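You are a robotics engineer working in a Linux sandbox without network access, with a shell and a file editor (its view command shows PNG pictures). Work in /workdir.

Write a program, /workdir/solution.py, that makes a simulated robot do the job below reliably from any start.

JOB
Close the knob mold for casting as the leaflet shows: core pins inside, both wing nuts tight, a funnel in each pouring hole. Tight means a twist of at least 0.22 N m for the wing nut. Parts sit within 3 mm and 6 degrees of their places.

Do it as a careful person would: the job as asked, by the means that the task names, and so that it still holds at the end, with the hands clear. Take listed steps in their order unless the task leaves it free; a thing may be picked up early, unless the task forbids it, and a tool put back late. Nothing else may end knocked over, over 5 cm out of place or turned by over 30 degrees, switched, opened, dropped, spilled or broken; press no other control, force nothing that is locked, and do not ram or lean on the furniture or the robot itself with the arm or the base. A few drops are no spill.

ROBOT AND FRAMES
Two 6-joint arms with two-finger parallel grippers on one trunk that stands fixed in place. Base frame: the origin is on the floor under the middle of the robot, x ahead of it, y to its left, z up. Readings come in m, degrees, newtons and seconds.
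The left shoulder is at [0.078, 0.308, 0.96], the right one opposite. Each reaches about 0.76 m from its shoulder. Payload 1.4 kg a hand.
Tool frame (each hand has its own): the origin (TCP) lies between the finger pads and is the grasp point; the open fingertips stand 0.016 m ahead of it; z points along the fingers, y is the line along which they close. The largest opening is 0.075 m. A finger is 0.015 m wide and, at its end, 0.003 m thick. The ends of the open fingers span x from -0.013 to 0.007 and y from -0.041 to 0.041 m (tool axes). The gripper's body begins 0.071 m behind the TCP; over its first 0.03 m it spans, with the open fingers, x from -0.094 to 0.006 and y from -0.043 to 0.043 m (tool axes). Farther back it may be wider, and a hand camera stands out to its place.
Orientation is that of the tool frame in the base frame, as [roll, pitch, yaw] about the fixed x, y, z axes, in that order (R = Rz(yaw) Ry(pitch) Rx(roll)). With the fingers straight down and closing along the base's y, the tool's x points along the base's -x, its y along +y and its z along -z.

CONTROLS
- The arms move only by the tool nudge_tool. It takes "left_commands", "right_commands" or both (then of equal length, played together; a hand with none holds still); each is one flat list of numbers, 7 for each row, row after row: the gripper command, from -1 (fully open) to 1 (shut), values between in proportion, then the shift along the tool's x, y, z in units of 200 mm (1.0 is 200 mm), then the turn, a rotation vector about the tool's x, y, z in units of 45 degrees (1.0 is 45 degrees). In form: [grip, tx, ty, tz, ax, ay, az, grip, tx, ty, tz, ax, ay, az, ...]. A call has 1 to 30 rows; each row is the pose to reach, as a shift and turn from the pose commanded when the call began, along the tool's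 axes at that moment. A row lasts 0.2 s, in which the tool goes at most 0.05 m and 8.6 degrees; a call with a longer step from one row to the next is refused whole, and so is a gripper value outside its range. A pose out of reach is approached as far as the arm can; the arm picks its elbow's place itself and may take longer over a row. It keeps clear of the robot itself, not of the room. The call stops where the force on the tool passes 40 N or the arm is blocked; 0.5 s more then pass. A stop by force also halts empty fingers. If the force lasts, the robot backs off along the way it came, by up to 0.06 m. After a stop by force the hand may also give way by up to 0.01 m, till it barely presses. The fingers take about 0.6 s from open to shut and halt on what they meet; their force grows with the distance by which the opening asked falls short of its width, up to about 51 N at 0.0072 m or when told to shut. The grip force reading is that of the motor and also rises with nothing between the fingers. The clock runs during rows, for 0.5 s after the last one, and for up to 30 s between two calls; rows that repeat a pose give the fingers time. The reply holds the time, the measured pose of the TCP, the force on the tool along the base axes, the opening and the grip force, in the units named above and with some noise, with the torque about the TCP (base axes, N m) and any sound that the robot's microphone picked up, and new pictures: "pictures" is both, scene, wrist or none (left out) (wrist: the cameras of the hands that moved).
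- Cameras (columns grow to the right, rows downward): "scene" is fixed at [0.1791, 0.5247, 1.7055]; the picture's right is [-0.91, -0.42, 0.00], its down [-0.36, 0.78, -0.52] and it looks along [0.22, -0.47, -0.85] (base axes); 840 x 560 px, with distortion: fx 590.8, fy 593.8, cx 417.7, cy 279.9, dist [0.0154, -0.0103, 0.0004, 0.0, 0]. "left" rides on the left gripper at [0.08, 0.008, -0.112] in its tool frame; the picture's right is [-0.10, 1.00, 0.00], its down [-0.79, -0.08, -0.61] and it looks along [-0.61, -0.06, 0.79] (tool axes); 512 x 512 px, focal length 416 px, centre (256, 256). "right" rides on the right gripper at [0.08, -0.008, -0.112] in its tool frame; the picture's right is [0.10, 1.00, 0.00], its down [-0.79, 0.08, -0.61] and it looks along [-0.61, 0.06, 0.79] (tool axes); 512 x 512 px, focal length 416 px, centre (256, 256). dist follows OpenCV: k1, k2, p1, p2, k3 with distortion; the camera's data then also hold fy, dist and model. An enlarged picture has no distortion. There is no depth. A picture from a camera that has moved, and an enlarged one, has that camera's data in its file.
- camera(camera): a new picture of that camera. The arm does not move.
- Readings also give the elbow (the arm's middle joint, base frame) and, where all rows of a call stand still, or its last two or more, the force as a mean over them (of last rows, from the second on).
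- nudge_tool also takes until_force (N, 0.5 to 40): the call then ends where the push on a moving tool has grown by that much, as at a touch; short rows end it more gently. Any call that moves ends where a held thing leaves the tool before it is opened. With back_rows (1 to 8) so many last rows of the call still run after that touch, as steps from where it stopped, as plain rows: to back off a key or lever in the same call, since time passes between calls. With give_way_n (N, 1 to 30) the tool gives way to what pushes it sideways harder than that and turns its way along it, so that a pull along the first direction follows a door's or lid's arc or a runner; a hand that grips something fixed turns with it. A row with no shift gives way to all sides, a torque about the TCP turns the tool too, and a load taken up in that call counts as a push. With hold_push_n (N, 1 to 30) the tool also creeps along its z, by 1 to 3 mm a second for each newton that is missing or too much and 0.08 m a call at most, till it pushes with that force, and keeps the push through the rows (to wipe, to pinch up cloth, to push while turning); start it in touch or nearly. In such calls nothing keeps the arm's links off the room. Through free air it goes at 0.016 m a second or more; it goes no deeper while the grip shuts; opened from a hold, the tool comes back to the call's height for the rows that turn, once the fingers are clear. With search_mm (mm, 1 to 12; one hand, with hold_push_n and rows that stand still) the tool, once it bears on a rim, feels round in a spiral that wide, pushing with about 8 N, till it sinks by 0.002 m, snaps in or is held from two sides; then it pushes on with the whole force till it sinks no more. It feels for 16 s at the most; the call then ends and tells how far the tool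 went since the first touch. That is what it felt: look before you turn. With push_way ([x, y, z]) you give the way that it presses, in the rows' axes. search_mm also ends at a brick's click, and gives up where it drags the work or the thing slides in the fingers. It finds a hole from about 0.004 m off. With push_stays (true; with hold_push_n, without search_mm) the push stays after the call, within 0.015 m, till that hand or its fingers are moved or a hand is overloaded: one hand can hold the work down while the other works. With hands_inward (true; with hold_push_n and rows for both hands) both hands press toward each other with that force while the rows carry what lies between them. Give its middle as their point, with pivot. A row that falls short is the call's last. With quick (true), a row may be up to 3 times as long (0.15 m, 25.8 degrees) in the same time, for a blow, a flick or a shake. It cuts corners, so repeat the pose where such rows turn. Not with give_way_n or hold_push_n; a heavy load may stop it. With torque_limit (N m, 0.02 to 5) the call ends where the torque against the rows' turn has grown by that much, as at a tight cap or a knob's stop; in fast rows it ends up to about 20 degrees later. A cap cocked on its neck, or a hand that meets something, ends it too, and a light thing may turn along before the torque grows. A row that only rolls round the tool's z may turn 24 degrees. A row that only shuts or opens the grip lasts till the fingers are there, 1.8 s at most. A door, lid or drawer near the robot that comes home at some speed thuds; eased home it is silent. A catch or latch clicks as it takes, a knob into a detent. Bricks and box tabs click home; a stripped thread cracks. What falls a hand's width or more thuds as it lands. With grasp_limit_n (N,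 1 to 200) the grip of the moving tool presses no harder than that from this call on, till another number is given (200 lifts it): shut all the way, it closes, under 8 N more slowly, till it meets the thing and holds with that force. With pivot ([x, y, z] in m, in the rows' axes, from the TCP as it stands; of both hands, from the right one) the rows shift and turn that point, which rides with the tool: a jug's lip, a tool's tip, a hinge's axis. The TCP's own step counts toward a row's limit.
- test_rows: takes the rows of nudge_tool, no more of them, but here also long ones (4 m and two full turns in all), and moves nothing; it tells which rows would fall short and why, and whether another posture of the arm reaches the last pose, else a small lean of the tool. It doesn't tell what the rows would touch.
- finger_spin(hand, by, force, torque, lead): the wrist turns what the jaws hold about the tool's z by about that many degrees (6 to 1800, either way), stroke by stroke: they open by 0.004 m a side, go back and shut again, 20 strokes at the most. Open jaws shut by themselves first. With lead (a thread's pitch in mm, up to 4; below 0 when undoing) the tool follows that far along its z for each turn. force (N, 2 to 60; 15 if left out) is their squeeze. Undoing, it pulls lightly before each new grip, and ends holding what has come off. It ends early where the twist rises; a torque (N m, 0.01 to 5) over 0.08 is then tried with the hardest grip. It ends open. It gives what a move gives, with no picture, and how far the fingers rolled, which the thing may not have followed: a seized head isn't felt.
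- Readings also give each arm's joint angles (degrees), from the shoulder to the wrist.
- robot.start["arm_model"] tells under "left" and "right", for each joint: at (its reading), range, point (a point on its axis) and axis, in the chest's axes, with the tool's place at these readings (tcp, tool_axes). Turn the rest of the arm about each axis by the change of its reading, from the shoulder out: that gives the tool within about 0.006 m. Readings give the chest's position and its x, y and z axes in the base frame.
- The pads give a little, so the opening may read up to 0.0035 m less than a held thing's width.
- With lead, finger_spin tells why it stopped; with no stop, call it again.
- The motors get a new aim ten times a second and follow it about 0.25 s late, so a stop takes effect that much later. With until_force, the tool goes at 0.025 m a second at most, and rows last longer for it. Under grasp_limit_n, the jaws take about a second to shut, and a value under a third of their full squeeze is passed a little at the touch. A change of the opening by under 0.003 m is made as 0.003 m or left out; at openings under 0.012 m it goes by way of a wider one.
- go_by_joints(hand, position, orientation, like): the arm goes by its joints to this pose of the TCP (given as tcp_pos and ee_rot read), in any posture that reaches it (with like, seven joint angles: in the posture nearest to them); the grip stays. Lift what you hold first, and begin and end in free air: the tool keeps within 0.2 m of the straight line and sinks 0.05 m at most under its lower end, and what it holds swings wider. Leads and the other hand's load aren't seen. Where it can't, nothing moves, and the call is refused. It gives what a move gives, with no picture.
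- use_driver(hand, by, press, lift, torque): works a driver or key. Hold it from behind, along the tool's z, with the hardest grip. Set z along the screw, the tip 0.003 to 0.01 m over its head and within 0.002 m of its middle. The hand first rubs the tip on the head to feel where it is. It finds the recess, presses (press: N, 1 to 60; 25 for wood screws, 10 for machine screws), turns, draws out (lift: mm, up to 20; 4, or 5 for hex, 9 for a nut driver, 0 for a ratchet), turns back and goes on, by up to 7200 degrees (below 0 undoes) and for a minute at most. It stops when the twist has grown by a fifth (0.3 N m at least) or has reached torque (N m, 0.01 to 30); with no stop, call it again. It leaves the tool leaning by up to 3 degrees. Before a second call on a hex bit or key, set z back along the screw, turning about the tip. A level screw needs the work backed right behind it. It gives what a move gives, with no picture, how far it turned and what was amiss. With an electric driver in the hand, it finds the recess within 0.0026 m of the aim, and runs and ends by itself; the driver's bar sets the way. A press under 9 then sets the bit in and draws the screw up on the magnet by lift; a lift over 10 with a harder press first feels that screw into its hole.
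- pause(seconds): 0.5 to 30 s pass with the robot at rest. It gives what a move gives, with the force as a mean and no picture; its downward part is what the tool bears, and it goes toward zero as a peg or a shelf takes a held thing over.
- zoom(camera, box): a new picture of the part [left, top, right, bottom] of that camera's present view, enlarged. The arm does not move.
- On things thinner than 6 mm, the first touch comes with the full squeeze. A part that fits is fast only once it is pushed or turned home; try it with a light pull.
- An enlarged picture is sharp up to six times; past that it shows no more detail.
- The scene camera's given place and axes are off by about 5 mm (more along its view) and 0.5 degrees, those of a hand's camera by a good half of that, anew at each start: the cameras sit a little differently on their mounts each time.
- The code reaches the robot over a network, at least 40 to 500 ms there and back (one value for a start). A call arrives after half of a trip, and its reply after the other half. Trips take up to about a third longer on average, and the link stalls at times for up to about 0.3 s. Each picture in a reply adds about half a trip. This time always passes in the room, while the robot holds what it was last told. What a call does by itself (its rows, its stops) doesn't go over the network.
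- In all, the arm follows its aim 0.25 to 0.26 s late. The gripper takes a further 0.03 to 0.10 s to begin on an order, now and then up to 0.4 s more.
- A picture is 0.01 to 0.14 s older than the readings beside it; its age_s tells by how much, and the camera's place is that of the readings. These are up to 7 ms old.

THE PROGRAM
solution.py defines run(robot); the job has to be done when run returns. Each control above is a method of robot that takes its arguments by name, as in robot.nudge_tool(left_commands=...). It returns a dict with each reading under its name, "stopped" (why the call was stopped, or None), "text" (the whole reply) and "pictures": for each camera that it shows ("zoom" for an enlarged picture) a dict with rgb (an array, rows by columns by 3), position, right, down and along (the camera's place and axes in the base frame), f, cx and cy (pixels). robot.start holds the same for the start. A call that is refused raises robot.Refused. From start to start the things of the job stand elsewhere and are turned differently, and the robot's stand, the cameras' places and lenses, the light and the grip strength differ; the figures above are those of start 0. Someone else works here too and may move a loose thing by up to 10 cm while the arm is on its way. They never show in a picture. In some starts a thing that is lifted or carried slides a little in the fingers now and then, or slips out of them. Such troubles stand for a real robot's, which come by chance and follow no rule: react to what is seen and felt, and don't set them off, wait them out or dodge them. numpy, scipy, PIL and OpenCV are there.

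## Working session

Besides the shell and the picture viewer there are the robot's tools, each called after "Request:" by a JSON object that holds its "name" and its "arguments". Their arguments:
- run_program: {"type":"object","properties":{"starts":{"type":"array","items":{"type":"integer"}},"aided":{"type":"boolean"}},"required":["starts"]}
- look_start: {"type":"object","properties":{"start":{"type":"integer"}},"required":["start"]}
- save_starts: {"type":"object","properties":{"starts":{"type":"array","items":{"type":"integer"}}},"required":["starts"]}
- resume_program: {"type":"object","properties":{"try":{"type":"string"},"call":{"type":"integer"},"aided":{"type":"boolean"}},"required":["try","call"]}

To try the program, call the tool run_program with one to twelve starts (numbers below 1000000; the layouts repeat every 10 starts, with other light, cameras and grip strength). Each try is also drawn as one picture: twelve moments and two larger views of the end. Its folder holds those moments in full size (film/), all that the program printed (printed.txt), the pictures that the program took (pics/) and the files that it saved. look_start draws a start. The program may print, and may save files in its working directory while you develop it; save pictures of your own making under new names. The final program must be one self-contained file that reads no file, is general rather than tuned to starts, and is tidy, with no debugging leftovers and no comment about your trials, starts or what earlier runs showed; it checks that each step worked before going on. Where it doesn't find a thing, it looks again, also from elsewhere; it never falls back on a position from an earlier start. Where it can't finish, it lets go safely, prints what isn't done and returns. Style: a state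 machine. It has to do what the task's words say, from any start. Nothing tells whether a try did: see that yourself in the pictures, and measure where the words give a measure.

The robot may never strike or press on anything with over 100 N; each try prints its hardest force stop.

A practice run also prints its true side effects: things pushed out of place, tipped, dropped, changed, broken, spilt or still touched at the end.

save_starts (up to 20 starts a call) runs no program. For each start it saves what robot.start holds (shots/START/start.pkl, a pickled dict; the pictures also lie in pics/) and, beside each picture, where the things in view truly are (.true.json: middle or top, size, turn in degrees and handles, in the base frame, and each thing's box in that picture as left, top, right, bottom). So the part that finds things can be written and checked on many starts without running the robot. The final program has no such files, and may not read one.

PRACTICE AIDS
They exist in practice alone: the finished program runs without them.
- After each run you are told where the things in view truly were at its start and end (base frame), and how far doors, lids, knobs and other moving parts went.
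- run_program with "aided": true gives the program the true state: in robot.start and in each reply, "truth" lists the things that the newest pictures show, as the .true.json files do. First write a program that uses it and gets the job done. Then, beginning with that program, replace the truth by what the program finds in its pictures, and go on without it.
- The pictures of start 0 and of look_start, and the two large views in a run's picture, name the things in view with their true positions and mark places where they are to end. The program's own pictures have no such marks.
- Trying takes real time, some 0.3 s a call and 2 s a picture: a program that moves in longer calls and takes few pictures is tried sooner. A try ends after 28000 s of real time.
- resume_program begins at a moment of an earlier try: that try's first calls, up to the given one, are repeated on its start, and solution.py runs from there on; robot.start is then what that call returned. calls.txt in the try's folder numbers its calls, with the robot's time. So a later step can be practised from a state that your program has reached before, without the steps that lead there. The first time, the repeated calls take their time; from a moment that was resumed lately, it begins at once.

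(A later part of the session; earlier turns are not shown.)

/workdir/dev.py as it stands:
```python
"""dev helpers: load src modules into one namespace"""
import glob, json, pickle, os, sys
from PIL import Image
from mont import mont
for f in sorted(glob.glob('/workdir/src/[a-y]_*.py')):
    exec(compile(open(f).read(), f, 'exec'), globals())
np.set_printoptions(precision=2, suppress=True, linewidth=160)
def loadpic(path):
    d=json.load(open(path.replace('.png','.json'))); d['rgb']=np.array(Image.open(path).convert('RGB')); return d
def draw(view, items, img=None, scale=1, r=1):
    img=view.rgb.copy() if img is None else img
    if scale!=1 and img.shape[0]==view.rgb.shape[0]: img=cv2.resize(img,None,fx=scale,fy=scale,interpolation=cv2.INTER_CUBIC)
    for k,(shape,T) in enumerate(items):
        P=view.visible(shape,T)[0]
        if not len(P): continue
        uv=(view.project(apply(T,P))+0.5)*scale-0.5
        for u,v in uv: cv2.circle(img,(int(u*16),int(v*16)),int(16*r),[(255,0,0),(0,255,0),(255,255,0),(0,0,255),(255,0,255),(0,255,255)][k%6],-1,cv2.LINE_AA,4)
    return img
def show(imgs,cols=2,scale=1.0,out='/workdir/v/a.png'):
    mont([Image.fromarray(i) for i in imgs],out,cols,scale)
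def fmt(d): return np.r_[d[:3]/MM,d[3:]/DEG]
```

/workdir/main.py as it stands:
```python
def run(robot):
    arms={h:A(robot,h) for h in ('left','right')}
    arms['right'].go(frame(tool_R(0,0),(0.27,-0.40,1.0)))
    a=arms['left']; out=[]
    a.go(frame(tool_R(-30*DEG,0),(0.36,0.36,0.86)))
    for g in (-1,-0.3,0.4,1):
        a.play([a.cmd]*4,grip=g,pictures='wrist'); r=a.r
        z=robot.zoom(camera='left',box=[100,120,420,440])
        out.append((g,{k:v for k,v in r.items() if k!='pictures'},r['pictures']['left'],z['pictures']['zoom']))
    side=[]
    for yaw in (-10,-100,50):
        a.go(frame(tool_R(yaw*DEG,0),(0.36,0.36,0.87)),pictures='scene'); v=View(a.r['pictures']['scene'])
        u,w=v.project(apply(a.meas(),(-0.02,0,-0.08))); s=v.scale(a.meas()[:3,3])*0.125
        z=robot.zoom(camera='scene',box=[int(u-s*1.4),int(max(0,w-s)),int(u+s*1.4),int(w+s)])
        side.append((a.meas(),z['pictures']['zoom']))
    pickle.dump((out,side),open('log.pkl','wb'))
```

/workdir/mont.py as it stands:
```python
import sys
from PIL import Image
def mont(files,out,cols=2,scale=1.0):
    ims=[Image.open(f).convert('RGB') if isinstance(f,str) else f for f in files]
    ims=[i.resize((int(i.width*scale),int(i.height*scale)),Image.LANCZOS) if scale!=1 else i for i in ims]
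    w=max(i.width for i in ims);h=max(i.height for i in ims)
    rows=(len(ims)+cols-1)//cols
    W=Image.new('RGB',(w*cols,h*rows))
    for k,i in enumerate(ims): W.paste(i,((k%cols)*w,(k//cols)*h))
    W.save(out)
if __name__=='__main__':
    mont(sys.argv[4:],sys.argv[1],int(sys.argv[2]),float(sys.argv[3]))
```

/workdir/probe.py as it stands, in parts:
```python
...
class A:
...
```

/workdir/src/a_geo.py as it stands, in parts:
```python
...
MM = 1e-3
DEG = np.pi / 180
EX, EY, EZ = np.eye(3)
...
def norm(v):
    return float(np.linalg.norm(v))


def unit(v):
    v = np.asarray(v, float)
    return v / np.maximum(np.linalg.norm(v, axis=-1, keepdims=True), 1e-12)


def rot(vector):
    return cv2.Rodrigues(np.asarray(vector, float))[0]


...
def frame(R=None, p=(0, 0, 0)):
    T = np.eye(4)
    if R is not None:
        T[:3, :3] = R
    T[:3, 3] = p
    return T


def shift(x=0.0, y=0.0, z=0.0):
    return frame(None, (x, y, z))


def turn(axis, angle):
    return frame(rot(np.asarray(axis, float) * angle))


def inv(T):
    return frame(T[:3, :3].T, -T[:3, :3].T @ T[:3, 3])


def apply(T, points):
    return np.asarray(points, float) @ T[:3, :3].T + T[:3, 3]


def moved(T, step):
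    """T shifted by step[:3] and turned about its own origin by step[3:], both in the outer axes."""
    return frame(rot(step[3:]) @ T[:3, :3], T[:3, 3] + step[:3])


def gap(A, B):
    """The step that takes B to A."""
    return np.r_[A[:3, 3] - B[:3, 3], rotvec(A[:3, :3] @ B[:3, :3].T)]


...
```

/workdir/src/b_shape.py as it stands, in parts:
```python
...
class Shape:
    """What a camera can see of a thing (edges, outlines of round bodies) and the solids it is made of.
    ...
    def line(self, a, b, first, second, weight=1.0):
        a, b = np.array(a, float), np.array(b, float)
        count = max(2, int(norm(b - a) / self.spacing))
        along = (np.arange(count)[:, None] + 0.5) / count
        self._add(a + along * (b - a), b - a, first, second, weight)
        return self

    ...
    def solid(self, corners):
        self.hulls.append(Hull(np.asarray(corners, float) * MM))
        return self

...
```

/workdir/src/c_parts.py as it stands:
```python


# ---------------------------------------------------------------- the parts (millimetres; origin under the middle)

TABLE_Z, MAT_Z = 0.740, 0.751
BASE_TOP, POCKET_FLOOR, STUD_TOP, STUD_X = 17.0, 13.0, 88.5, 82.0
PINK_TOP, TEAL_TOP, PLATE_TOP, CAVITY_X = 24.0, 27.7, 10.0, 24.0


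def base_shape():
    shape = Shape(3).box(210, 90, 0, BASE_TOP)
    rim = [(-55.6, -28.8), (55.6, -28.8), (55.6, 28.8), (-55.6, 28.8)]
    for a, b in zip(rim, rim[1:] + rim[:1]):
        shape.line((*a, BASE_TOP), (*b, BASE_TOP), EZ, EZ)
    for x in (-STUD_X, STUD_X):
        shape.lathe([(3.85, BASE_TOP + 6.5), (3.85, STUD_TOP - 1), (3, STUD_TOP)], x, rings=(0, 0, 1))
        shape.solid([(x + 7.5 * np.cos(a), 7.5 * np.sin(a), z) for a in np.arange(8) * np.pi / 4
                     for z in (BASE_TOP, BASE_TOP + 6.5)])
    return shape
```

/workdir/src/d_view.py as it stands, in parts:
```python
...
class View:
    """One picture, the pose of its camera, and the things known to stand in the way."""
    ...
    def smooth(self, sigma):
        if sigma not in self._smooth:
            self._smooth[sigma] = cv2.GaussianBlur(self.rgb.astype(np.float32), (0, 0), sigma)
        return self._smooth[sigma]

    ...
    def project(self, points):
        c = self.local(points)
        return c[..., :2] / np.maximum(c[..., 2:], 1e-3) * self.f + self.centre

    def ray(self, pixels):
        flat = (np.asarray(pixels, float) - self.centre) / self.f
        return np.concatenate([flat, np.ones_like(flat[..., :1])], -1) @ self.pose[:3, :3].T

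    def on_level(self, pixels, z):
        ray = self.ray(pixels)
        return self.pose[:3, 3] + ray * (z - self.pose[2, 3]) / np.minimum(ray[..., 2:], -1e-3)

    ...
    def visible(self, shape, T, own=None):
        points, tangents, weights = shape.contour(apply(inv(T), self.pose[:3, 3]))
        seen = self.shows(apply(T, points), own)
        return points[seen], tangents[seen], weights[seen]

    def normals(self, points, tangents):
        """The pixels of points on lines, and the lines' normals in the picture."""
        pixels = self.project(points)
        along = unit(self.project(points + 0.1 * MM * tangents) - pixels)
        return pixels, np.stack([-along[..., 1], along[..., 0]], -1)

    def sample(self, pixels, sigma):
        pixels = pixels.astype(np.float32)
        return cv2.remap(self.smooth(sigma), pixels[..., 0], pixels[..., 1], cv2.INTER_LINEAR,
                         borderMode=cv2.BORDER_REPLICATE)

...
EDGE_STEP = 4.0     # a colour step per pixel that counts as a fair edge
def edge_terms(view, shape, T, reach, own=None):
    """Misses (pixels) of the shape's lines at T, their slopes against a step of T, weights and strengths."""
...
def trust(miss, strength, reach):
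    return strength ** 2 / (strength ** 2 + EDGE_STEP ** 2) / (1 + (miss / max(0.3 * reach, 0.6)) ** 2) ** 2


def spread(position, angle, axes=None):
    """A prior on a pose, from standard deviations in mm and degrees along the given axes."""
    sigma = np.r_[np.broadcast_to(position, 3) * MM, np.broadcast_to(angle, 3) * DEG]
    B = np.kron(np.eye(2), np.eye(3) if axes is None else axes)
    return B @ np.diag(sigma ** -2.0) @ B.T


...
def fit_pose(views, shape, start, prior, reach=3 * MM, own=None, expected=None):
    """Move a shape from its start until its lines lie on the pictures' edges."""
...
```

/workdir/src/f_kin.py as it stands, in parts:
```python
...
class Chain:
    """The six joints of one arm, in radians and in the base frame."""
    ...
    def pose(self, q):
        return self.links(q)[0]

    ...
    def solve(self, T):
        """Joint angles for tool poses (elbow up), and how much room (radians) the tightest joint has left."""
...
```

View /workdir/v/a.png

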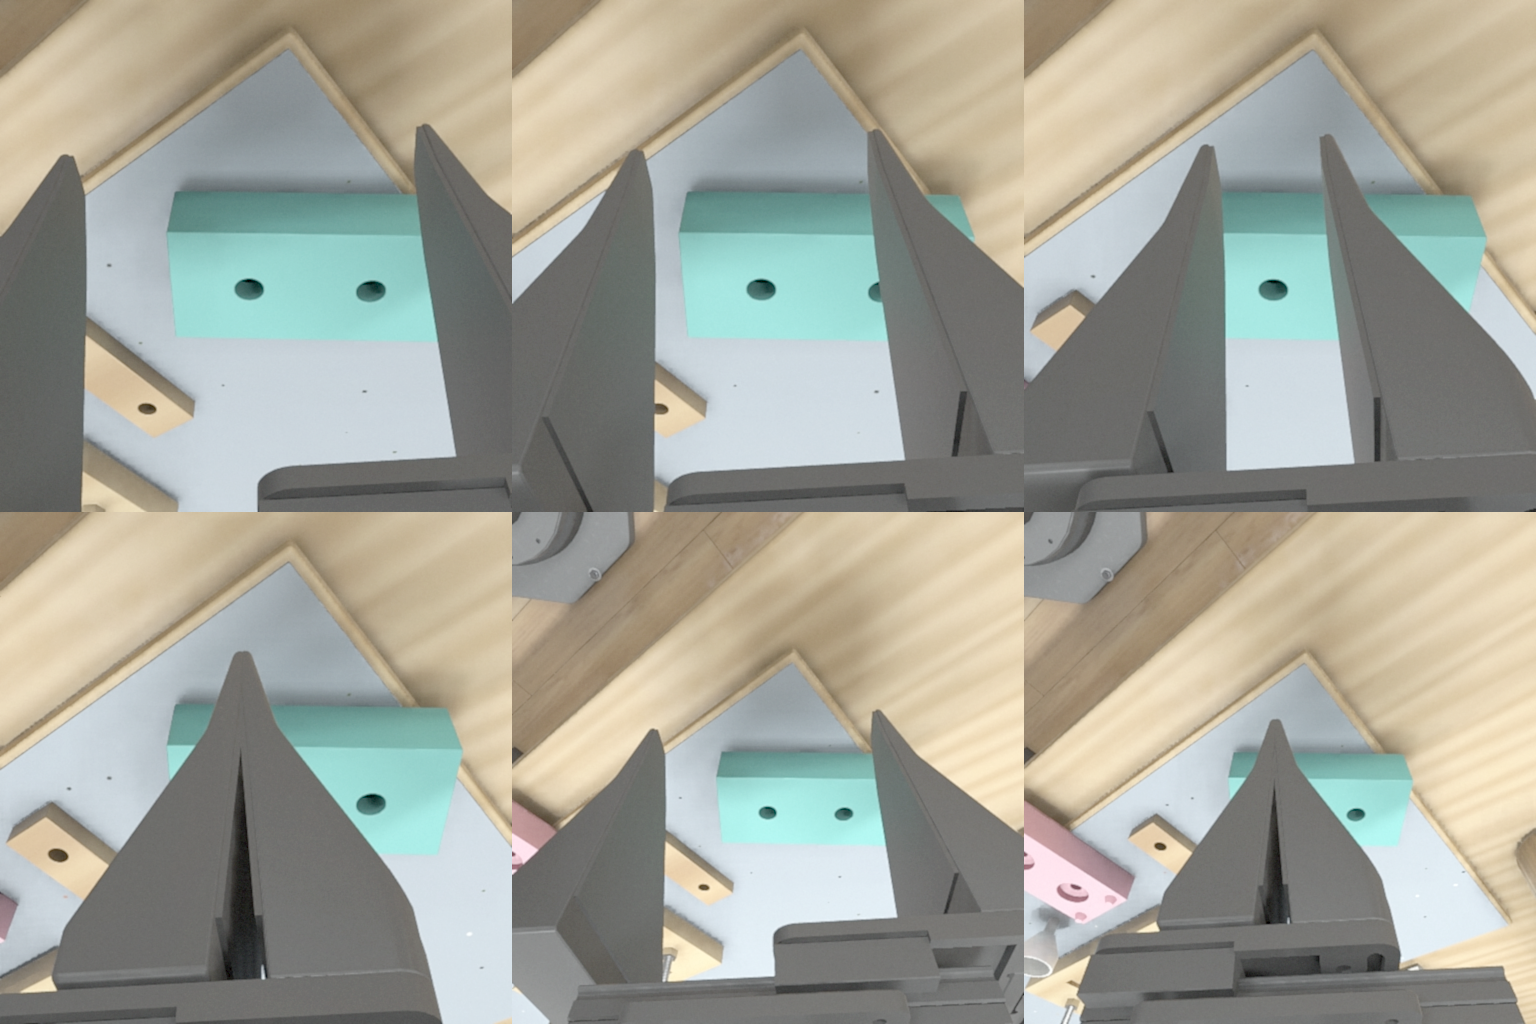

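View /workdir/v/b.png

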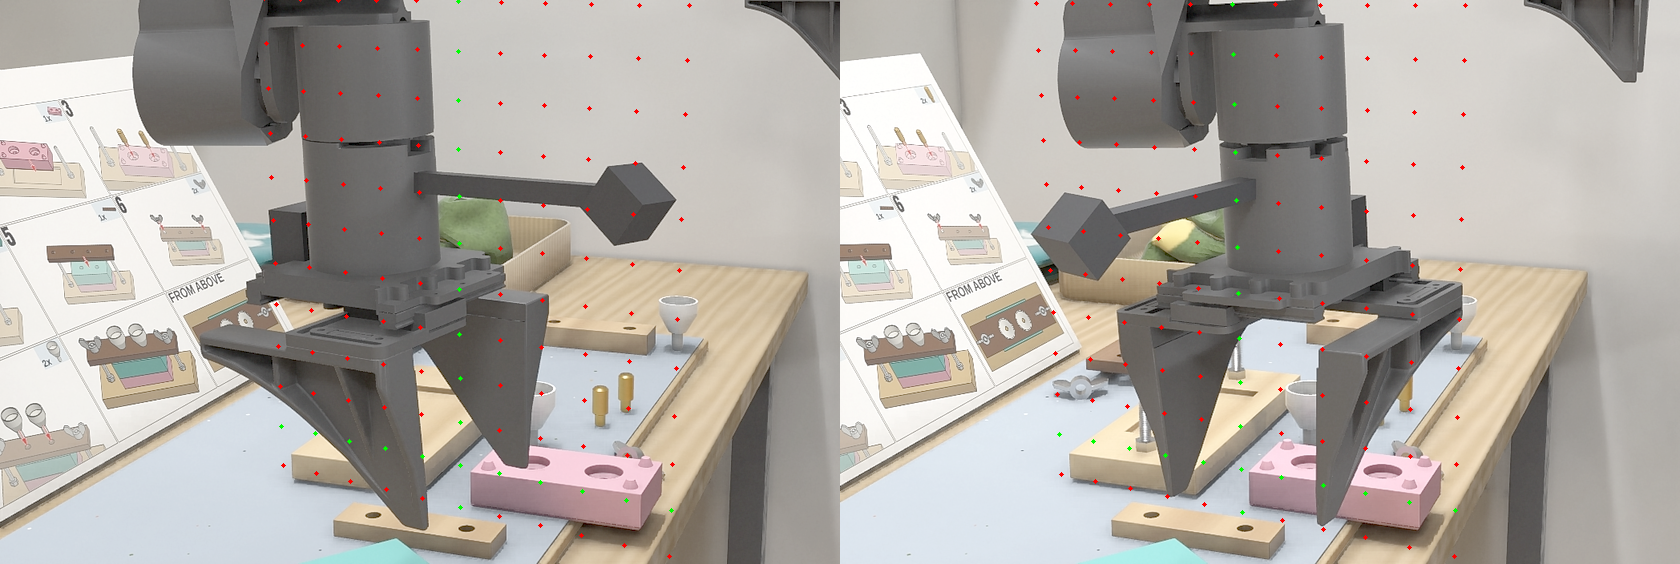

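```bash
cd /workdir; cat > t.py <<'EOF'
from dev import *
out,side=pickle.load(open('runs/007_start5/log.pkl','rb'))
X=frame(rot(np.array([-28.45,-31.38,91.8])*DEG),np.array([80.1,7.7,-111.6])*MM)
c=X[:3,3]
ts=np.linspace(-0.7,0.6,2600)
print('phi | inner: x z y0 yc | outer: x z y0 yc')
for phi in list(np.arange(27.5,36,0.7))+list(np.arange(36,62,2.5)):
    d=np.array([-np.sin(phi*DEG),0,np.cos(phi*DEG)])
    E={k:[] for k in ('lo','li','ri','ro')}
    for g,r,full,z in out:
      for pic in (z,full):
        v=View(pic,X); px=v.project(c+0.1*(d+ts[:,None]*EY)); ins=((px>1)&(px<510)).all(1)
        val=v.sample(px[None],0.6)[0].max(1); dark=val<95
        o=r['left_opening']; mid=np.searchsorted(ts,-c[1]/0.135)
        ed=np.where((dark[1:]!=dark[:-1])&ins[1:]&ins[:-1])[0]
        dn=[e for e in ed if dark[e+1]]; up=[e for e in ed if not dark[e+1]]
        if o>0.01:
            li=[e for e in up if e<mid]; ri=[e for e in dn if e>mid]
            if li and ri:
                E['li'].append((o,ts[li[-1]])); E['ri'].append((o,ts[ri[0]]))
                lo=[e for e in dn if e<li[-1]]; ro=[e for e in up if e>ri[0]]
                if lo and ro: E['lo'].append((o,ts[lo[-1]])); E['ro'].append((o,ts[ro[0]]))
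        elif dn and up: E['lo'].append((o,ts[dn[0]])); E['ro'].append((o,ts[up[-1]]))
    s='%.1f'%phi
    for a,b in (('li','ri'),('lo','ro')):
        A_,B_=np.array(E[a]),np.array(E[b])
        if len(A_)<3 or np.ptp(A_[:,0])<0.02: s+=' |  - '; continue
        k=np.polyfit(A_[:,0],B_[:,1]-A_[:,1],1); rho=1/k[0]; p=c+rho*d
        s+=' | %.1f %.1f  y0 %.1f yc %.1f'%(p[0]*1e3,p[2]*1e3,k[1]*rho/2*1e3,-np.mean(A_[:,1]+B_[:,1])/2*rho*1e3)
    print(s)
EOF
python3 t.py
```

```text
phi | inner: x z y0 yc | outer: x z y0 yc
27.5 | 211.6 -364.2  y0 -47.8 yc -9.8 | -615.6 1224.8  y0 88.3 yc 83.6
28.2 | 256.0 -439.7  y0 -80.1 yc -26.9 | -79.6 186.2  y0 17.0 yc 51.2
28.9 | -112.0 236.4  y0 38.9 yc 29.8 | -196.3 389.1  y0 71.4 yc 39.6
29.6 | 237.6 -388.9  y0 -61.0 yc -22.0 | -271.0 506.4  y0 45.9 yc 73.7
30.3 |  -  |  - 
31.0 | -17.8 51.3  y0 5.7 yc 12.0 | -136.7 249.3  y0 52.2 yc 42.2
31.7 | -15.4 43.0  y0 3.9 yc 11.6 | -7.0 29.4  y0 4.8 yc 10.8
32.4 | -8.8 28.5  y0 2.0 yc 10.4 | -21.6 48.6  y0 12.2 yc 9.9
33.1 | -6.0 20.5  y0 1.0 yc 10.0 | 1.8 8.5  y0 4.6 yc 10.1
33.8 | -40.5 68.6  y0 7.1 yc 10.1 | -17.7 34.6  y0 8.5 yc 9.9
34.5 | -268.3 395.4  y0 75.7 yc 22.4 | -75.1 114.2  y0 32.9 yc 12.3
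35.2 | -418.7 595.5  y0 148.8 yc 72.7 | -121.1 173.7  y0 60.9 yc 26.1
35.9 | 807.0 -1115.8  y0 -322.7 yc -66.2 | -175.9 242.1  y0 105.8 yc 25.1
36.0 | 768.9 -1059.6  y0 -307.3 yc -62.5 | -70.9 96.3  y0 50.1 yc 10.0
38.5 | -48.8 50.5  y0 6.2 yc 9.1 | -16.3 9.6  y0 13.6 yc 8.2
41.0 | -17.5 0.7  y0 0.4 yc 9.0 | -33.5 19.1  y0 32.7 yc 19.8
43.5 | -21.8 -4.3  y0 0.6 yc 9.0 | -43.3 18.5  y0 42.9 yc 23.7
46.0 | -33.8 -1.6  y0 2.2 yc 9.1 | -17.4 -17.5  y0 32.0 yc 16.1
48.5 | -60.8 13.1  y0 5.9 yc 9.1 | -84.2 33.7  y0 58.6 yc 16.5
51.0 | -100.2 34.4  y0 9.8 yc 7.7 | -216.2 128.4  y0 105.2 yc 25.3
53.5 | -60.0 -7.9  y0 4.6 yc 8.8 | 8.2 -58.4  y0 22.8 yc 9.1
56.0 | -54.3 -21.0  y0 3.7 yc 9.1 | -24.0 -41.4  y0 42.3 yc 18.3
58.5 |  -  |  - 
61.0 |  -  |  - 
```

```bash
cd /workdir; cat > fitdims.py <<'EOF'
from dev import *
from scipy.spatial import cKDTree
def fitdims(fn,p,obs,prior,reaches=(8,6,5,4,3,3,2.5,2.5),pw=1.0,shared=False):
    """obs: list of [view, T, T0, arg]"""
    keys=list(p); p0=dict(p)
    for reach in reaches:
        n=len(keys); N=n+6*(1 if shared else len(obs)); A=np.zeros((N,N)); b=np.zeros(N)
        cache={}
        for j,(v,T,T0,arg) in enumerate(obs):
            if arg not in cache: cache[arg]=(fn(p,arg),[fn({**p,k:p[k]+1e-4},arg) for k in keys])
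            sh,sh2=cache[arg]; jj=0 if shared else j
            miss,J,w,st=edge_terms(v,sh,T,reach); P,t,_=v.visible(sh,T); px,nn=v.normals(apply(T,P),t@T[:3,:3].T)
            Jf=np.zeros((len(miss),N)); Jf[:,n+6*jj:n+6*jj+6]=J
            for i,s2 in enumerate(sh2):
                P2=v.visible(s2,T)[0]; d,ix=cKDTree(P2).query(P); ok=d<1e-6
                Jf[ok,i]=((v.project(apply(T,P2[ix]))-px)*nn).sum(1)[ok]/1e-4
            w=w*trust(miss,st,reach); A+=Jf.T@(Jf*w[:,None]); b+=Jf.T@(w*miss)
            if not shared or j==0:
                sl=slice(n+6*jj,n+6*jj+6); A[sl,sl]+=prior; b[sl]+=prior@gap(T0,T)
        A[:n,:n]+=np.eye(n)*pw; b[:n]+=0.3*pw*np.array([p0[k]-p[k] for k in keys])
        x=np.linalg.solve(A,b)
        for i,k in enumerate(keys): p[k]+=x[i]
        for j,o in enumerate(obs): jj=0 if shared else j; o[1]=moved(o[1],x[n+6*jj:n+6*jj+6])
    return p
EOF
cat > t.py <<'EOF'
from fitdims import *
out,side=pickle.load(open('runs/007_start5/log.pkl','rb'))
X=frame(rot(np.array([-28.45,-31.38,91.8])*DEG),np.array([80.1,7.7,-111.6])*MM)
v=View(out[0][3],X)
from scipy.optimize import least_squares
def tri(obs):
    f=lambda p:np.concatenate([v.project(np.array([p[0],s*(o/2+p[1])+p[3],p[2]])*MM)-uv for s,o,uv in obs])
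    r=least_squares(f,[0,0,0,0]); print(r.x,np.abs(r.fun).max())
tri([(-1,74.9,(67,155)),(-1,48.9,(124,150)),(-1,22.9,(182,145)),(-1,0,(238,140)),(1,74.9,(423,124)),(1,48.9,(363,130)),(1,22.9,(302,135)),(1,0,(243,140))])
tri([(-1,48.9,(85,237)),(-1,22.9,(142,233)),(-1,0,(188,229)),(1,48.9,(412,209)),(1,22.9,(346,213)),(1,0,(277,219))])
for o,y0,pts in ((74.9,-1,[(76,160),(85,190),(86,270),(82,510)]),(74.9,1,[(417,128),(414,170),(425,270),(456,455)])):
    for uv in pts:
        r=v.ray(np.array(uv,float)); t=(y0*o/2*MM-1.3*MM-X[1,3])/r[1]; print(uv,(X[:3,3]+t*r)*1e3)
# mean finger masks over starts
ims=[]
for h in ('left','right'):
    m=np.mean([cv2.GaussianBlur(pickle.load(open(f'shots/{s}/start.pkl','rb'))['pictures'][h]['rgb'],(0,0),1).max(2)<60 for s in range(20)],0)
    ims.append(np.repeat((m*255).astype(np.uint8)[...,None],3,2))
log,_=pickle.load(open('runs/006_start4/log.pkl','rb'))
for h in ('left','right'):
    ims.append((255*(np.percentile([e['pic']['rgb'] for e in log if e['h']==h],70,axis=0)/255)**.55).astype(np.uint8))
show(ims,4,0.9)
EOF
python3 t.py
```

```text
[ 6.9   0.92 10.42 -1.1 ] 2.948807589908398
[-3.48  9.28 -5.02 -2.29] 8.867583915576802
(76, 160) [  3.31 -38.75  13.84]
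(85, 190) [ -4.88 -38.75  13.73]
(86, 270) [-16.92 -38.75  -0.46]
(82, 510) [-45.58 -38.75 -41.26]
(417, 128) [ 5.51 36.15 11.53]
(414, 170) [-5.42 36.15 11.82]
(425, 270) [-20.66  36.15  -4.46]
(456, 455) [-38.06  36.15 -38.27]
```

View /workdir/v/a.png

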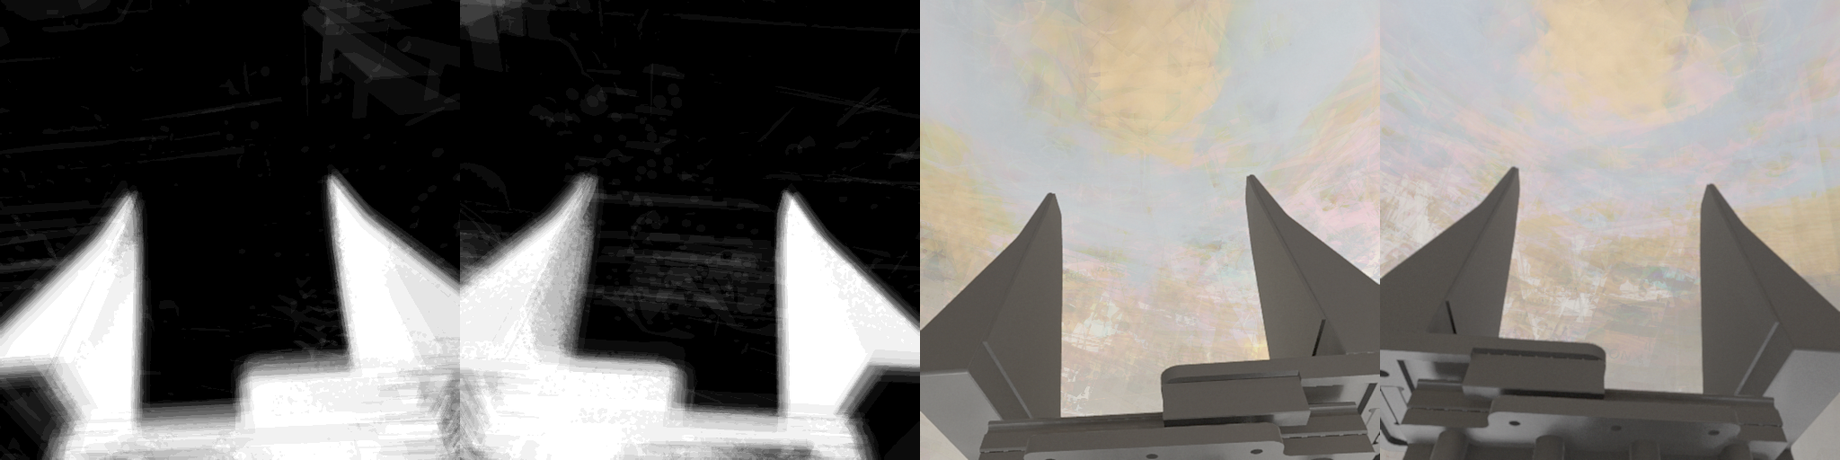

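```bash
cd /workdir; cat > t.py <<'EOF'
from fitdims import *
out,side=pickle.load(open('runs/007_start5/log.pkl','rb'))
NOM={'left':frame(rot(np.array([-28.45,-31.38,91.8])*DEG),np.array([80.3,7.9,-111.6])*MM),'right':frame(rot(np.array([-30.56,-27.78,81.12])*DEG),np.array([80.3,-7.9,-111.0])*MM)}
def fing(p,o):
    s=Shape(1.5)
    inner=[(p['ax'],0,p['az']),(p['bx'],0,p['bz']),(p['cx'],p['cy'],-1),(p['dx'],p['dy'],-38)]
    outer=[(p['ax'],p['ey'],p['az']),(p['fx'],p['fy'],p['fz']),(p['gx'],p['gy'],-45)]
    for sg in (-1,1):
        m=lambda q:(q[0],sg*(o/2+q[1]),q[2])
        if o>10:
            for a,b in zip(inner,inner[1:]): s.line(m(a),m(b),-sg*EY,-sg*EY)
        for a,b in zip(outer,outer[1:]): s.line(m(a),m(b),EX,EX)
        s.line(m(inner[0]),m(outer[0]),EX,EX,3)
    return s
p=dict(ax=6.9,az=10.5,bx=-5,bz=12.8,cx=-18,cy=0.1,dx=-41,dy=1,ey=2.2,fx=3,fy=8,fz=-12,gx=1,gy=24)
obs=[[View(pic,NOM['left']),shift(y=-1.1*MM),shift(y=-1.1*MM),r['left_opening']*1e3] for g,r,full,z in out for pic in (z,full)]
p=fitdims(fing,p,obs,spread((0.01,3,0.01),0.3),reaches=(20,20,15,12,8,6,5,4,3,3,3,3,3,3),shared=True,pw=0.3)
print({k:round(float(x),1) for k,x in p.items()},fmt(gap(obs[0][1],np.eye(4))))
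ims=[draw(v,[(fing(p,o),T)]) for v,T,_,o in obs[0::2]]
for h in ('left','right'):
    D=[]
    for s in range(20):
        st=pickle.load(open(f'shots/{s}/start.pkl','rb')); v=View(st['pictures'][h],NOM[h])
        f=fit_pose([v],fing(p,st[h+'_opening']*1e3),np.eye(4),spread(4,0.3),6*MM); D.append(np.r_[fmt(gap(f.pose,np.eye(4))),f.support])
    D=np.array(D); print(h,np.median(D,0),D.std(0)); print(D[:8])
show(ims,4,0.9)
EOF
python3 t.py
```

```text
{'ax': 5.5, 'az': 13.0, 'bx': -5.6, 'bz': 12.5, 'cx': -18.7, 'cy': 0.3, 'dx': -51.1, 'dy': 2.4, 'ey': 2.9, 'fx': 8.2, 'fy': 6.2, 'fz': -17.2, 'gx': 9.1, 'gy': 17.3} [ 0.   -0.93  0.    0.43  0.06  0.42]
left [0.05 0.57 0.78 0.26 0.24 0.26 0.98] [2.78 1.31 3.   0.17 0.11 0.13 0.01]
[[ 4.64  0.63 -3.42  0.17  0.52  0.44  0.98]
 [-0.36  1.63  1.03  0.53  0.21  0.23  0.96]
 [-1.76 -0.12 -0.3   0.25  0.23  0.24  0.98]
 [ 2.51 -0.55 -3.34  0.19  0.23  0.18  0.98]
 [ 0.03  0.51  0.76  0.52  0.47  0.17  0.97]
 [-0.13 -0.91 -0.52  0.37  0.18  0.3   0.97]
 [ 0.34 -1.6   1.68  0.32  0.24  0.31  0.98]
 [ 0.07 -0.43  2.64  0.42  0.34  0.17  0.97]]
right [ 0.05 -0.37  2.17 -0.35  0.32 -0.21  0.97] [1.21 1.73 1.83 0.14 0.12 0.14 0.06]
[[ 0.63 -2.08  1.53 -0.12  0.12 -0.13  0.95]
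 [-0.89  3.36  4.08 -0.52  0.34 -0.45  0.97]
 [-2.37  1.34  1.42 -0.46  0.12 -0.24  0.97]
 [-1.8   1.21  2.92 -0.45  0.26 -0.2   0.98]
 [ 1.43  0.7   5.38 -0.44  0.13 -0.3   0.94]
 [ 1.32 -2.87  2.03 -0.27  0.33 -0.07  0.97]
 [ 1.2   2.3   1.22 -0.37  0.32 -0.35  0.97]
 [ 1.5  -1.7   2.86 -0.15  0.34 -0.33  0.97]]
```

View /workdir/v/a.png

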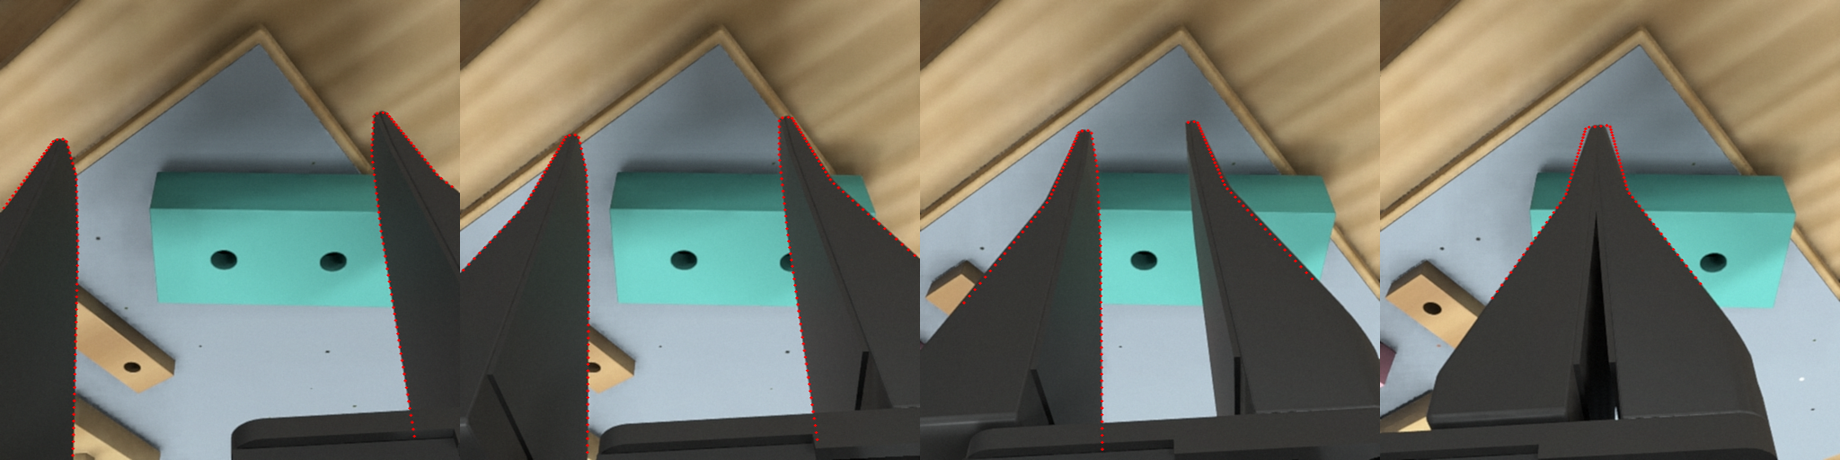

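```bash
cd /workdir; cat >> src/c_parts.py <<'EOF'


# ---------------------------------------------------------------- the gripper (millimetres, tool frame)

def finger_lines(opening):
    """The fingers' outlines as the hand's own camera sees them."""
    shape = Shape(1.5)
    inner = np.array([(5.5, 0, 14.5), (-5.6, 0, 14), (-18.7, 0.3, 0.5), (-51.1, 2.4, -36.5)])
    outer = np.array([(5.5, 2.9, 14.5), (8.2, 6.2, -15.7), (9.1, 17.3, -43.5)])
    for side in (-1, 1):
        near, far = ((line + (0, opening / MM / 2, 0)) * (1, side, 1) for line in (inner, outer))
        for a, b in zip(near, near[1:]):
            shape.line(a, b, -side * EY, -side * EY)
        for a, b in zip(far, far[1:]):
            shape.line(a, b, EX, EX)
        shape.line(near[0], far[0], EX, EX, 3)
    return shape


FINGER_CUTS = [(16, -6, 6, 3), (0, -19, 7, 4.6), (-16, -33, 8.2, 6.3), (-44, -58, 9, 17.5), (-66, -94, 9, 25)]


def gripper_solids(opening):
    """The fingers, from their cuts (z, least x, most x, thickness), and the gripper's body."""
    shape = Shape()
    half = opening / MM / 2
    for side in (-1, 1):
        for cuts in zip(FINGER_CUTS, FINGER_CUTS[1:]):
            shape.solid([(x, side * (half + y), z) for z, *ends, thick in cuts for x in ends for y in (0, thick)])
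    wide = max(48, half + 25)
    return shape.solid([(x, y, z) for x in (-94, 8) for y in (-wide, wide) for z in (-64, -100)])
EOF
cat >> src/d_view.py <<'EOF'


def edge_maps(view, cell):
    """Edge strength (0 to 1) for eight directions, at one value per cell of pixels."""
    small = cv2.resize(view.smooth(0.8), None, fx=1 / cell, fy=1 / cell, interpolation=cv2.INTER_AREA)
    gain = np.sqrt(128 / (small.mean(-1) + 20)) / 8
    gx, gy = cv2.Sobel(small, -1, 1, 0), cv2.Sobel(small, -1, 0, 1)
    maps = []
    for angle in np.arange(8) * np.pi / 8:
        across, along = (np.linalg.norm(gx * np.cos(a) + gy * np.sin(a), axis=-1) * gain
                         for a in (angle, angle + np.pi / 2))
        strength = np.maximum(across - along, 0)
        maps.append(cv2.GaussianBlur(strength / (strength + 2 * EDGE_STEP), (0, 0), 0.6))
    return np.array(maps, np.float32)


def search_pose(view, shape, poses, radius, own=None, level=True, keep=1, cell=None):
    """The best of some poses, each slid about by up to a radius (on a level, or across the view)."""
    scale = view.scale(poses[0][:3, 3])
    cell = cell or int(np.clip(round(radius * scale / 18), 2, 6))
    span = int(np.clip(radius * scale / cell, 1, 40))
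    maps = np.pad(edge_maps(view, cell), ((0, 0), (span, span), (span, span)), constant_values=0.1)
    windows = np.lib.stride_tricks.sliding_window_view(maps, (2 * span + 1,) * 2, axis=(1, 2))
    dv, du = np.mgrid[-span:span + 1, -span:span + 1]
    favour = 1 - 0.1 * (du ** 2 + dv ** 2) / span ** 2
    results = []
    for T in poses:
        points, tangents, weights = view.visible(shape, T, own)
        if len(points) < 12:
            continue
        every = len(points) // 250 + 1
        world, weights = apply(T, points[::every]), weights[::every]
        pixels, normals = view.normals(world, tangents[::every] @ T[:3, :3].T)
        u, v = np.minimum((pixels + 0.5) // cell, np.array(windows.shape[2:0:-1]) - 1).astype(int).T
        way = np.round(np.arctan2(normals[:, 1], normals[:, 0]) * 8 / np.pi).astype(int) % 8
        score = np.tensordot(weights, windows[way, v, u], 1) / (weights.sum() + 5) * favour
        best = np.unravel_index(score.argmax(), score.shape)
        middle = world.mean(0)
        pixel = view.project(middle) + cell * np.array([du[best], dv[best]])
        if level:
            there = view.on_level(pixel, middle[2])
        else:
            there = view.pose[:3, 3] + unit(view.ray(pixel)) * norm(middle - view.pose[:3, 3])
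        results.append((float(score[best]), shift(*(there - middle)) @ T))
    return sorted(results, key=lambda result: -result[0])[:keep]
EOF
cat > pnp.py <<'EOF'
from dev import *
NOM={'left':frame(rot(np.array([-28.45,-31.38,91.8])*DEG),np.array([80.3,7.9,-111.6])*MM),'right':frame(rot(np.array([-30.56,-27.78,81.12])*DEG),np.array([80.3,-7.9,-111.0])*MM)}
def tp(r,h): return frame(Rotation.from_euler('xyz',r[h+'_ee_rot'],degrees=True).as_matrix(),r[h+'_tcp_pos'])
if __name__=='__main__':
  BS=base_shape(); G=gripper_solids(0.075); res={}; ims=[]
  for s in (3,4,16):
    log,st=pickle.load(open(f'runs/006_start{s}/log.pkl','rb'))
    B=[t for t in st['truth'] if t['name']=='clamp base'][0]; TB=frame(rot(-EZ*np.pi/2),(*B['centre'][:2],0.751))
    for h in ('left','right'):
        L=[e for e in log if e['h']==h]
        f=fit_pose([View(e['pic'],NOM[h]) for e in L[:6]],finger_lines(0.075),np.eye(4),spread(3,0.3),6*MM); X=inv(f.pose)@NOM[h]
        out=[]
        for e in L:
            T=tp(e['r'],h); v=View(e['pic'],T@X); v.screens=[('hand',G,T,1.5*MM)]
            c=search_pose(v,BS,[TB@turn(EZ,a*DEG) for a in range(-8,9,2)],0.045,level=False,keep=3)
            fs=[fit_pose([v],BS,x,spread(15,4),6*MM) for sc,x in c]; fb=max(fs,key=lambda f:f.support)
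            true=TB@inv(fb.pose)@T
            out.append((T,true,fb.support,fb.count,e['cmd'],fb.information,fb.pose))
            if s==4 and len(out)%6==0: ims.append(draw(v,[(BS,fb.pose),(BS,TB)]))
        res[s,h]=(out,st,X)
        print(s,h,fmt(gap(f.pose,np.eye(4))))
        if s==4:
          ch=Chain(st,h)
          for T,true,su,n,*_ in out[:12]: print('  ',ch.solve(T)[0]/DEG,fmt(gap(true,T)),(ch.solve(true)[0]-ch.solve(T)[0])/DEG,round(su,2))
  pickle.dump(res,open('pnp.pkl','wb')); show(ims,3,0.8)
EOF
time python3 pnp.py
```

```text
3 left [ 2.46 -0.44 -4.82  0.35  0.19  0.43]
3 right [-1.8   1.15  1.45 -0.49  0.32 -0.29]
4 left [-0.04  0.52 -0.48  0.5   0.62  0.13]
   [ 27.07  26.32  93.83  33.52  77.11 -19.22] [-2.28  5.79 -5.02  0.21  2.16  1.15] [-0.8   0.82 -0.48  1.53 -0.56  0.67] 0.87
   [33.62 38.1  66.12 64.43 97.08 55.43] [-0.41  5.17 -4.53 -0.73  0.97  1.15] [-0.94 -0.44  1.79 -0.89 -1.08  0.43] 0.93
   [ 45.58  21.31  81.34  56.89 112.88  41.18] [-1.6   3.58 -8.09 -0.25  1.37  1.14] [-0.61  0.16  1.25 -0.26 -0.9   0.96] 0.91
   [ 37.17  20.02 101.25  31.39 102.2   40.  ] [-1.98  2.66 -5.89 -0.15  1.43  0.73] [-0.47  0.56  0.24  0.4  -0.76  0.68] 0.9
   [  13.58   45.15   59.47   75.67   56.98 -108.08] [-1.09  2.47 -2.05  0.62  1.54  1.12] [-0.15  1.   -1.41  1.42  0.23  1.16] 0.89
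   [ 35.25  30.97  71.52  64.81  84.71 -72.73] [-2.22  4.95 -6.1   0.64  1.78  1.06] [-0.52  0.86 -0.26  1.17 -0.38  0.64] 0.96
   [ 25.26  53.46  42.79  79.98  75.17 -43.28] [-2.42  2.8  -3.07  0.8   1.69  1.05] [-0.22  1.63 -2.17  2.2   0.05  0.85] 0.95
   [ 42.9   24.29  87.29  44.92 110.19  26.61] [-1.37  4.03 -8.3  -0.02  1.45  0.87] [-0.63  0.53  0.74  0.01 -0.82  0.65] 0.9
   [ 36.08  18.66  89.25  52.83  92.98 -36.33] [-2.17  2.   -4.38  0.76  2.22  1.31] [-0.3   1.67 -1.71  2.35 -0.34  1.18] 0.93
   [31.32 41.82 63.48 68.19 95.55 99.93] [-0.51  4.04 -4.55 -0.61  0.69  1.06] [-0.66 -0.46  1.87 -1.09 -0.82  0.5 ] 0.93
   [ 23.04   5.67 120.84  18.6   73.73 -26.87] [-3.23  2.7  -5.22 -0.08  2.36  0.79] [-0.56  0.93 -0.53  1.51 -0.69  0.77] 0.88
   [28.55 41.57 68.25 58.81 89.63 50.04] [-0.05  5.49 -3.91 -0.87  1.    1.05] [-1.04 -0.2   1.39 -0.71 -1.21  0.24] 0.95
4 right [ 1.36  0.61  4.28 -0.49  0.29 -0.48]
   [42.21 35.56 72.17 54.53 95.86  8.49] [-2.29 -0.45 -2.28  0.23  0.15 -2.  ] [ 0.09 -0.35  1.05 -0.53  0.38  2.09] 0.86
   [ 46.55  43.51  56.18  61.63 112.47  47.99] [ 0.23 -0.73 -2.86  1.05 -0.11 -1.32] [-0.23 -0.83  2.11 -1.6  -0.26  1.34] 0.88
   [42.95 25.65 85.73 36.43 93.87 -8.  ] [-3.5   1.08 -3.04 -0.05  0.18 -1.76] [ 0.61 -0.01  0.63 -0.29  1.18  2.06] 0.94
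   [ 16.44  45.27  56.28  71.91  52.71 -70.05] [-2.31 -2.18 -3.   -1.04  0.43 -1.31] [ 0.13 -0.89  2.   -1.4   1.04  1.66] 0.91
   [  22.53   49.95   45.64   79.97   53.68 -100.08] [-0.92 -3.36 -2.42 -1.7   0.21 -1.58] [ 0.23 -0.8   1.57 -1.13  1.63  2.08] 0.9
   [ 56.54  32.21  71.87  58.93 119.46  45.48] [-0.74  0.65 -3.48  1.16 -0.49 -1.3 ] [ 0.1  -0.66  1.89 -1.67  0.2   1.61] 0.89
   [ 30.48  22.3   91.11  35.68  74.36 -14.31] [-2.52  0.29 -0.64 -0.72  0.7  -1.73] [ 0.52  0.04 -0.19  0.64  1.37  1.87] 0.91
   [ 49.98  23.35  88.66  38.57 109.14  15.23] [-2.19  0.5  -2.82  0.68  0.13 -1.49] [ 0.22 -0.12  0.77 -0.47  0.37  1.86] 0.83
   [ 37.03  39.1   67.71  46.39  81.9  -16.35] [-2.67 -0.06 -1.95 -0.48  0.52 -1.72] [0.35 0.04 0.2  0.21 0.98 1.83] 0.94
   [ 27.28  52.69  44.66  76.86  63.84 -97.74] [-2.28 -1.27 -2.77 -1.71 -0.19 -1.55] [ 0.61 -0.9   2.04 -1.45  1.82  2.2 ] 0.89
   [ 49.04  15.92  93.52  43.27 105.52  21.27] [-2.3   0.13 -4.12  0.35  0.23 -1.36] [ 0.24 -0.06  0.94 -0.54  0.36  1.67] 0.85
   [ 48.97  52.93  40.91  77.16 111.8   66.47] [-1.93  1.64 -3.33  1.22 -0.84 -0.99] [ 0.26 -2.48  5.39 -3.88  0.05  1.36] 0.89
16 left [ 1.77  0.75 -4.65  0.6   0.27  0.16]
16 right [ 1.85  0.56 -3.94 -0.6   0.33 -0.37]
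real	0m42.948s
user	0m42.015s
sys	0m1.033s
```

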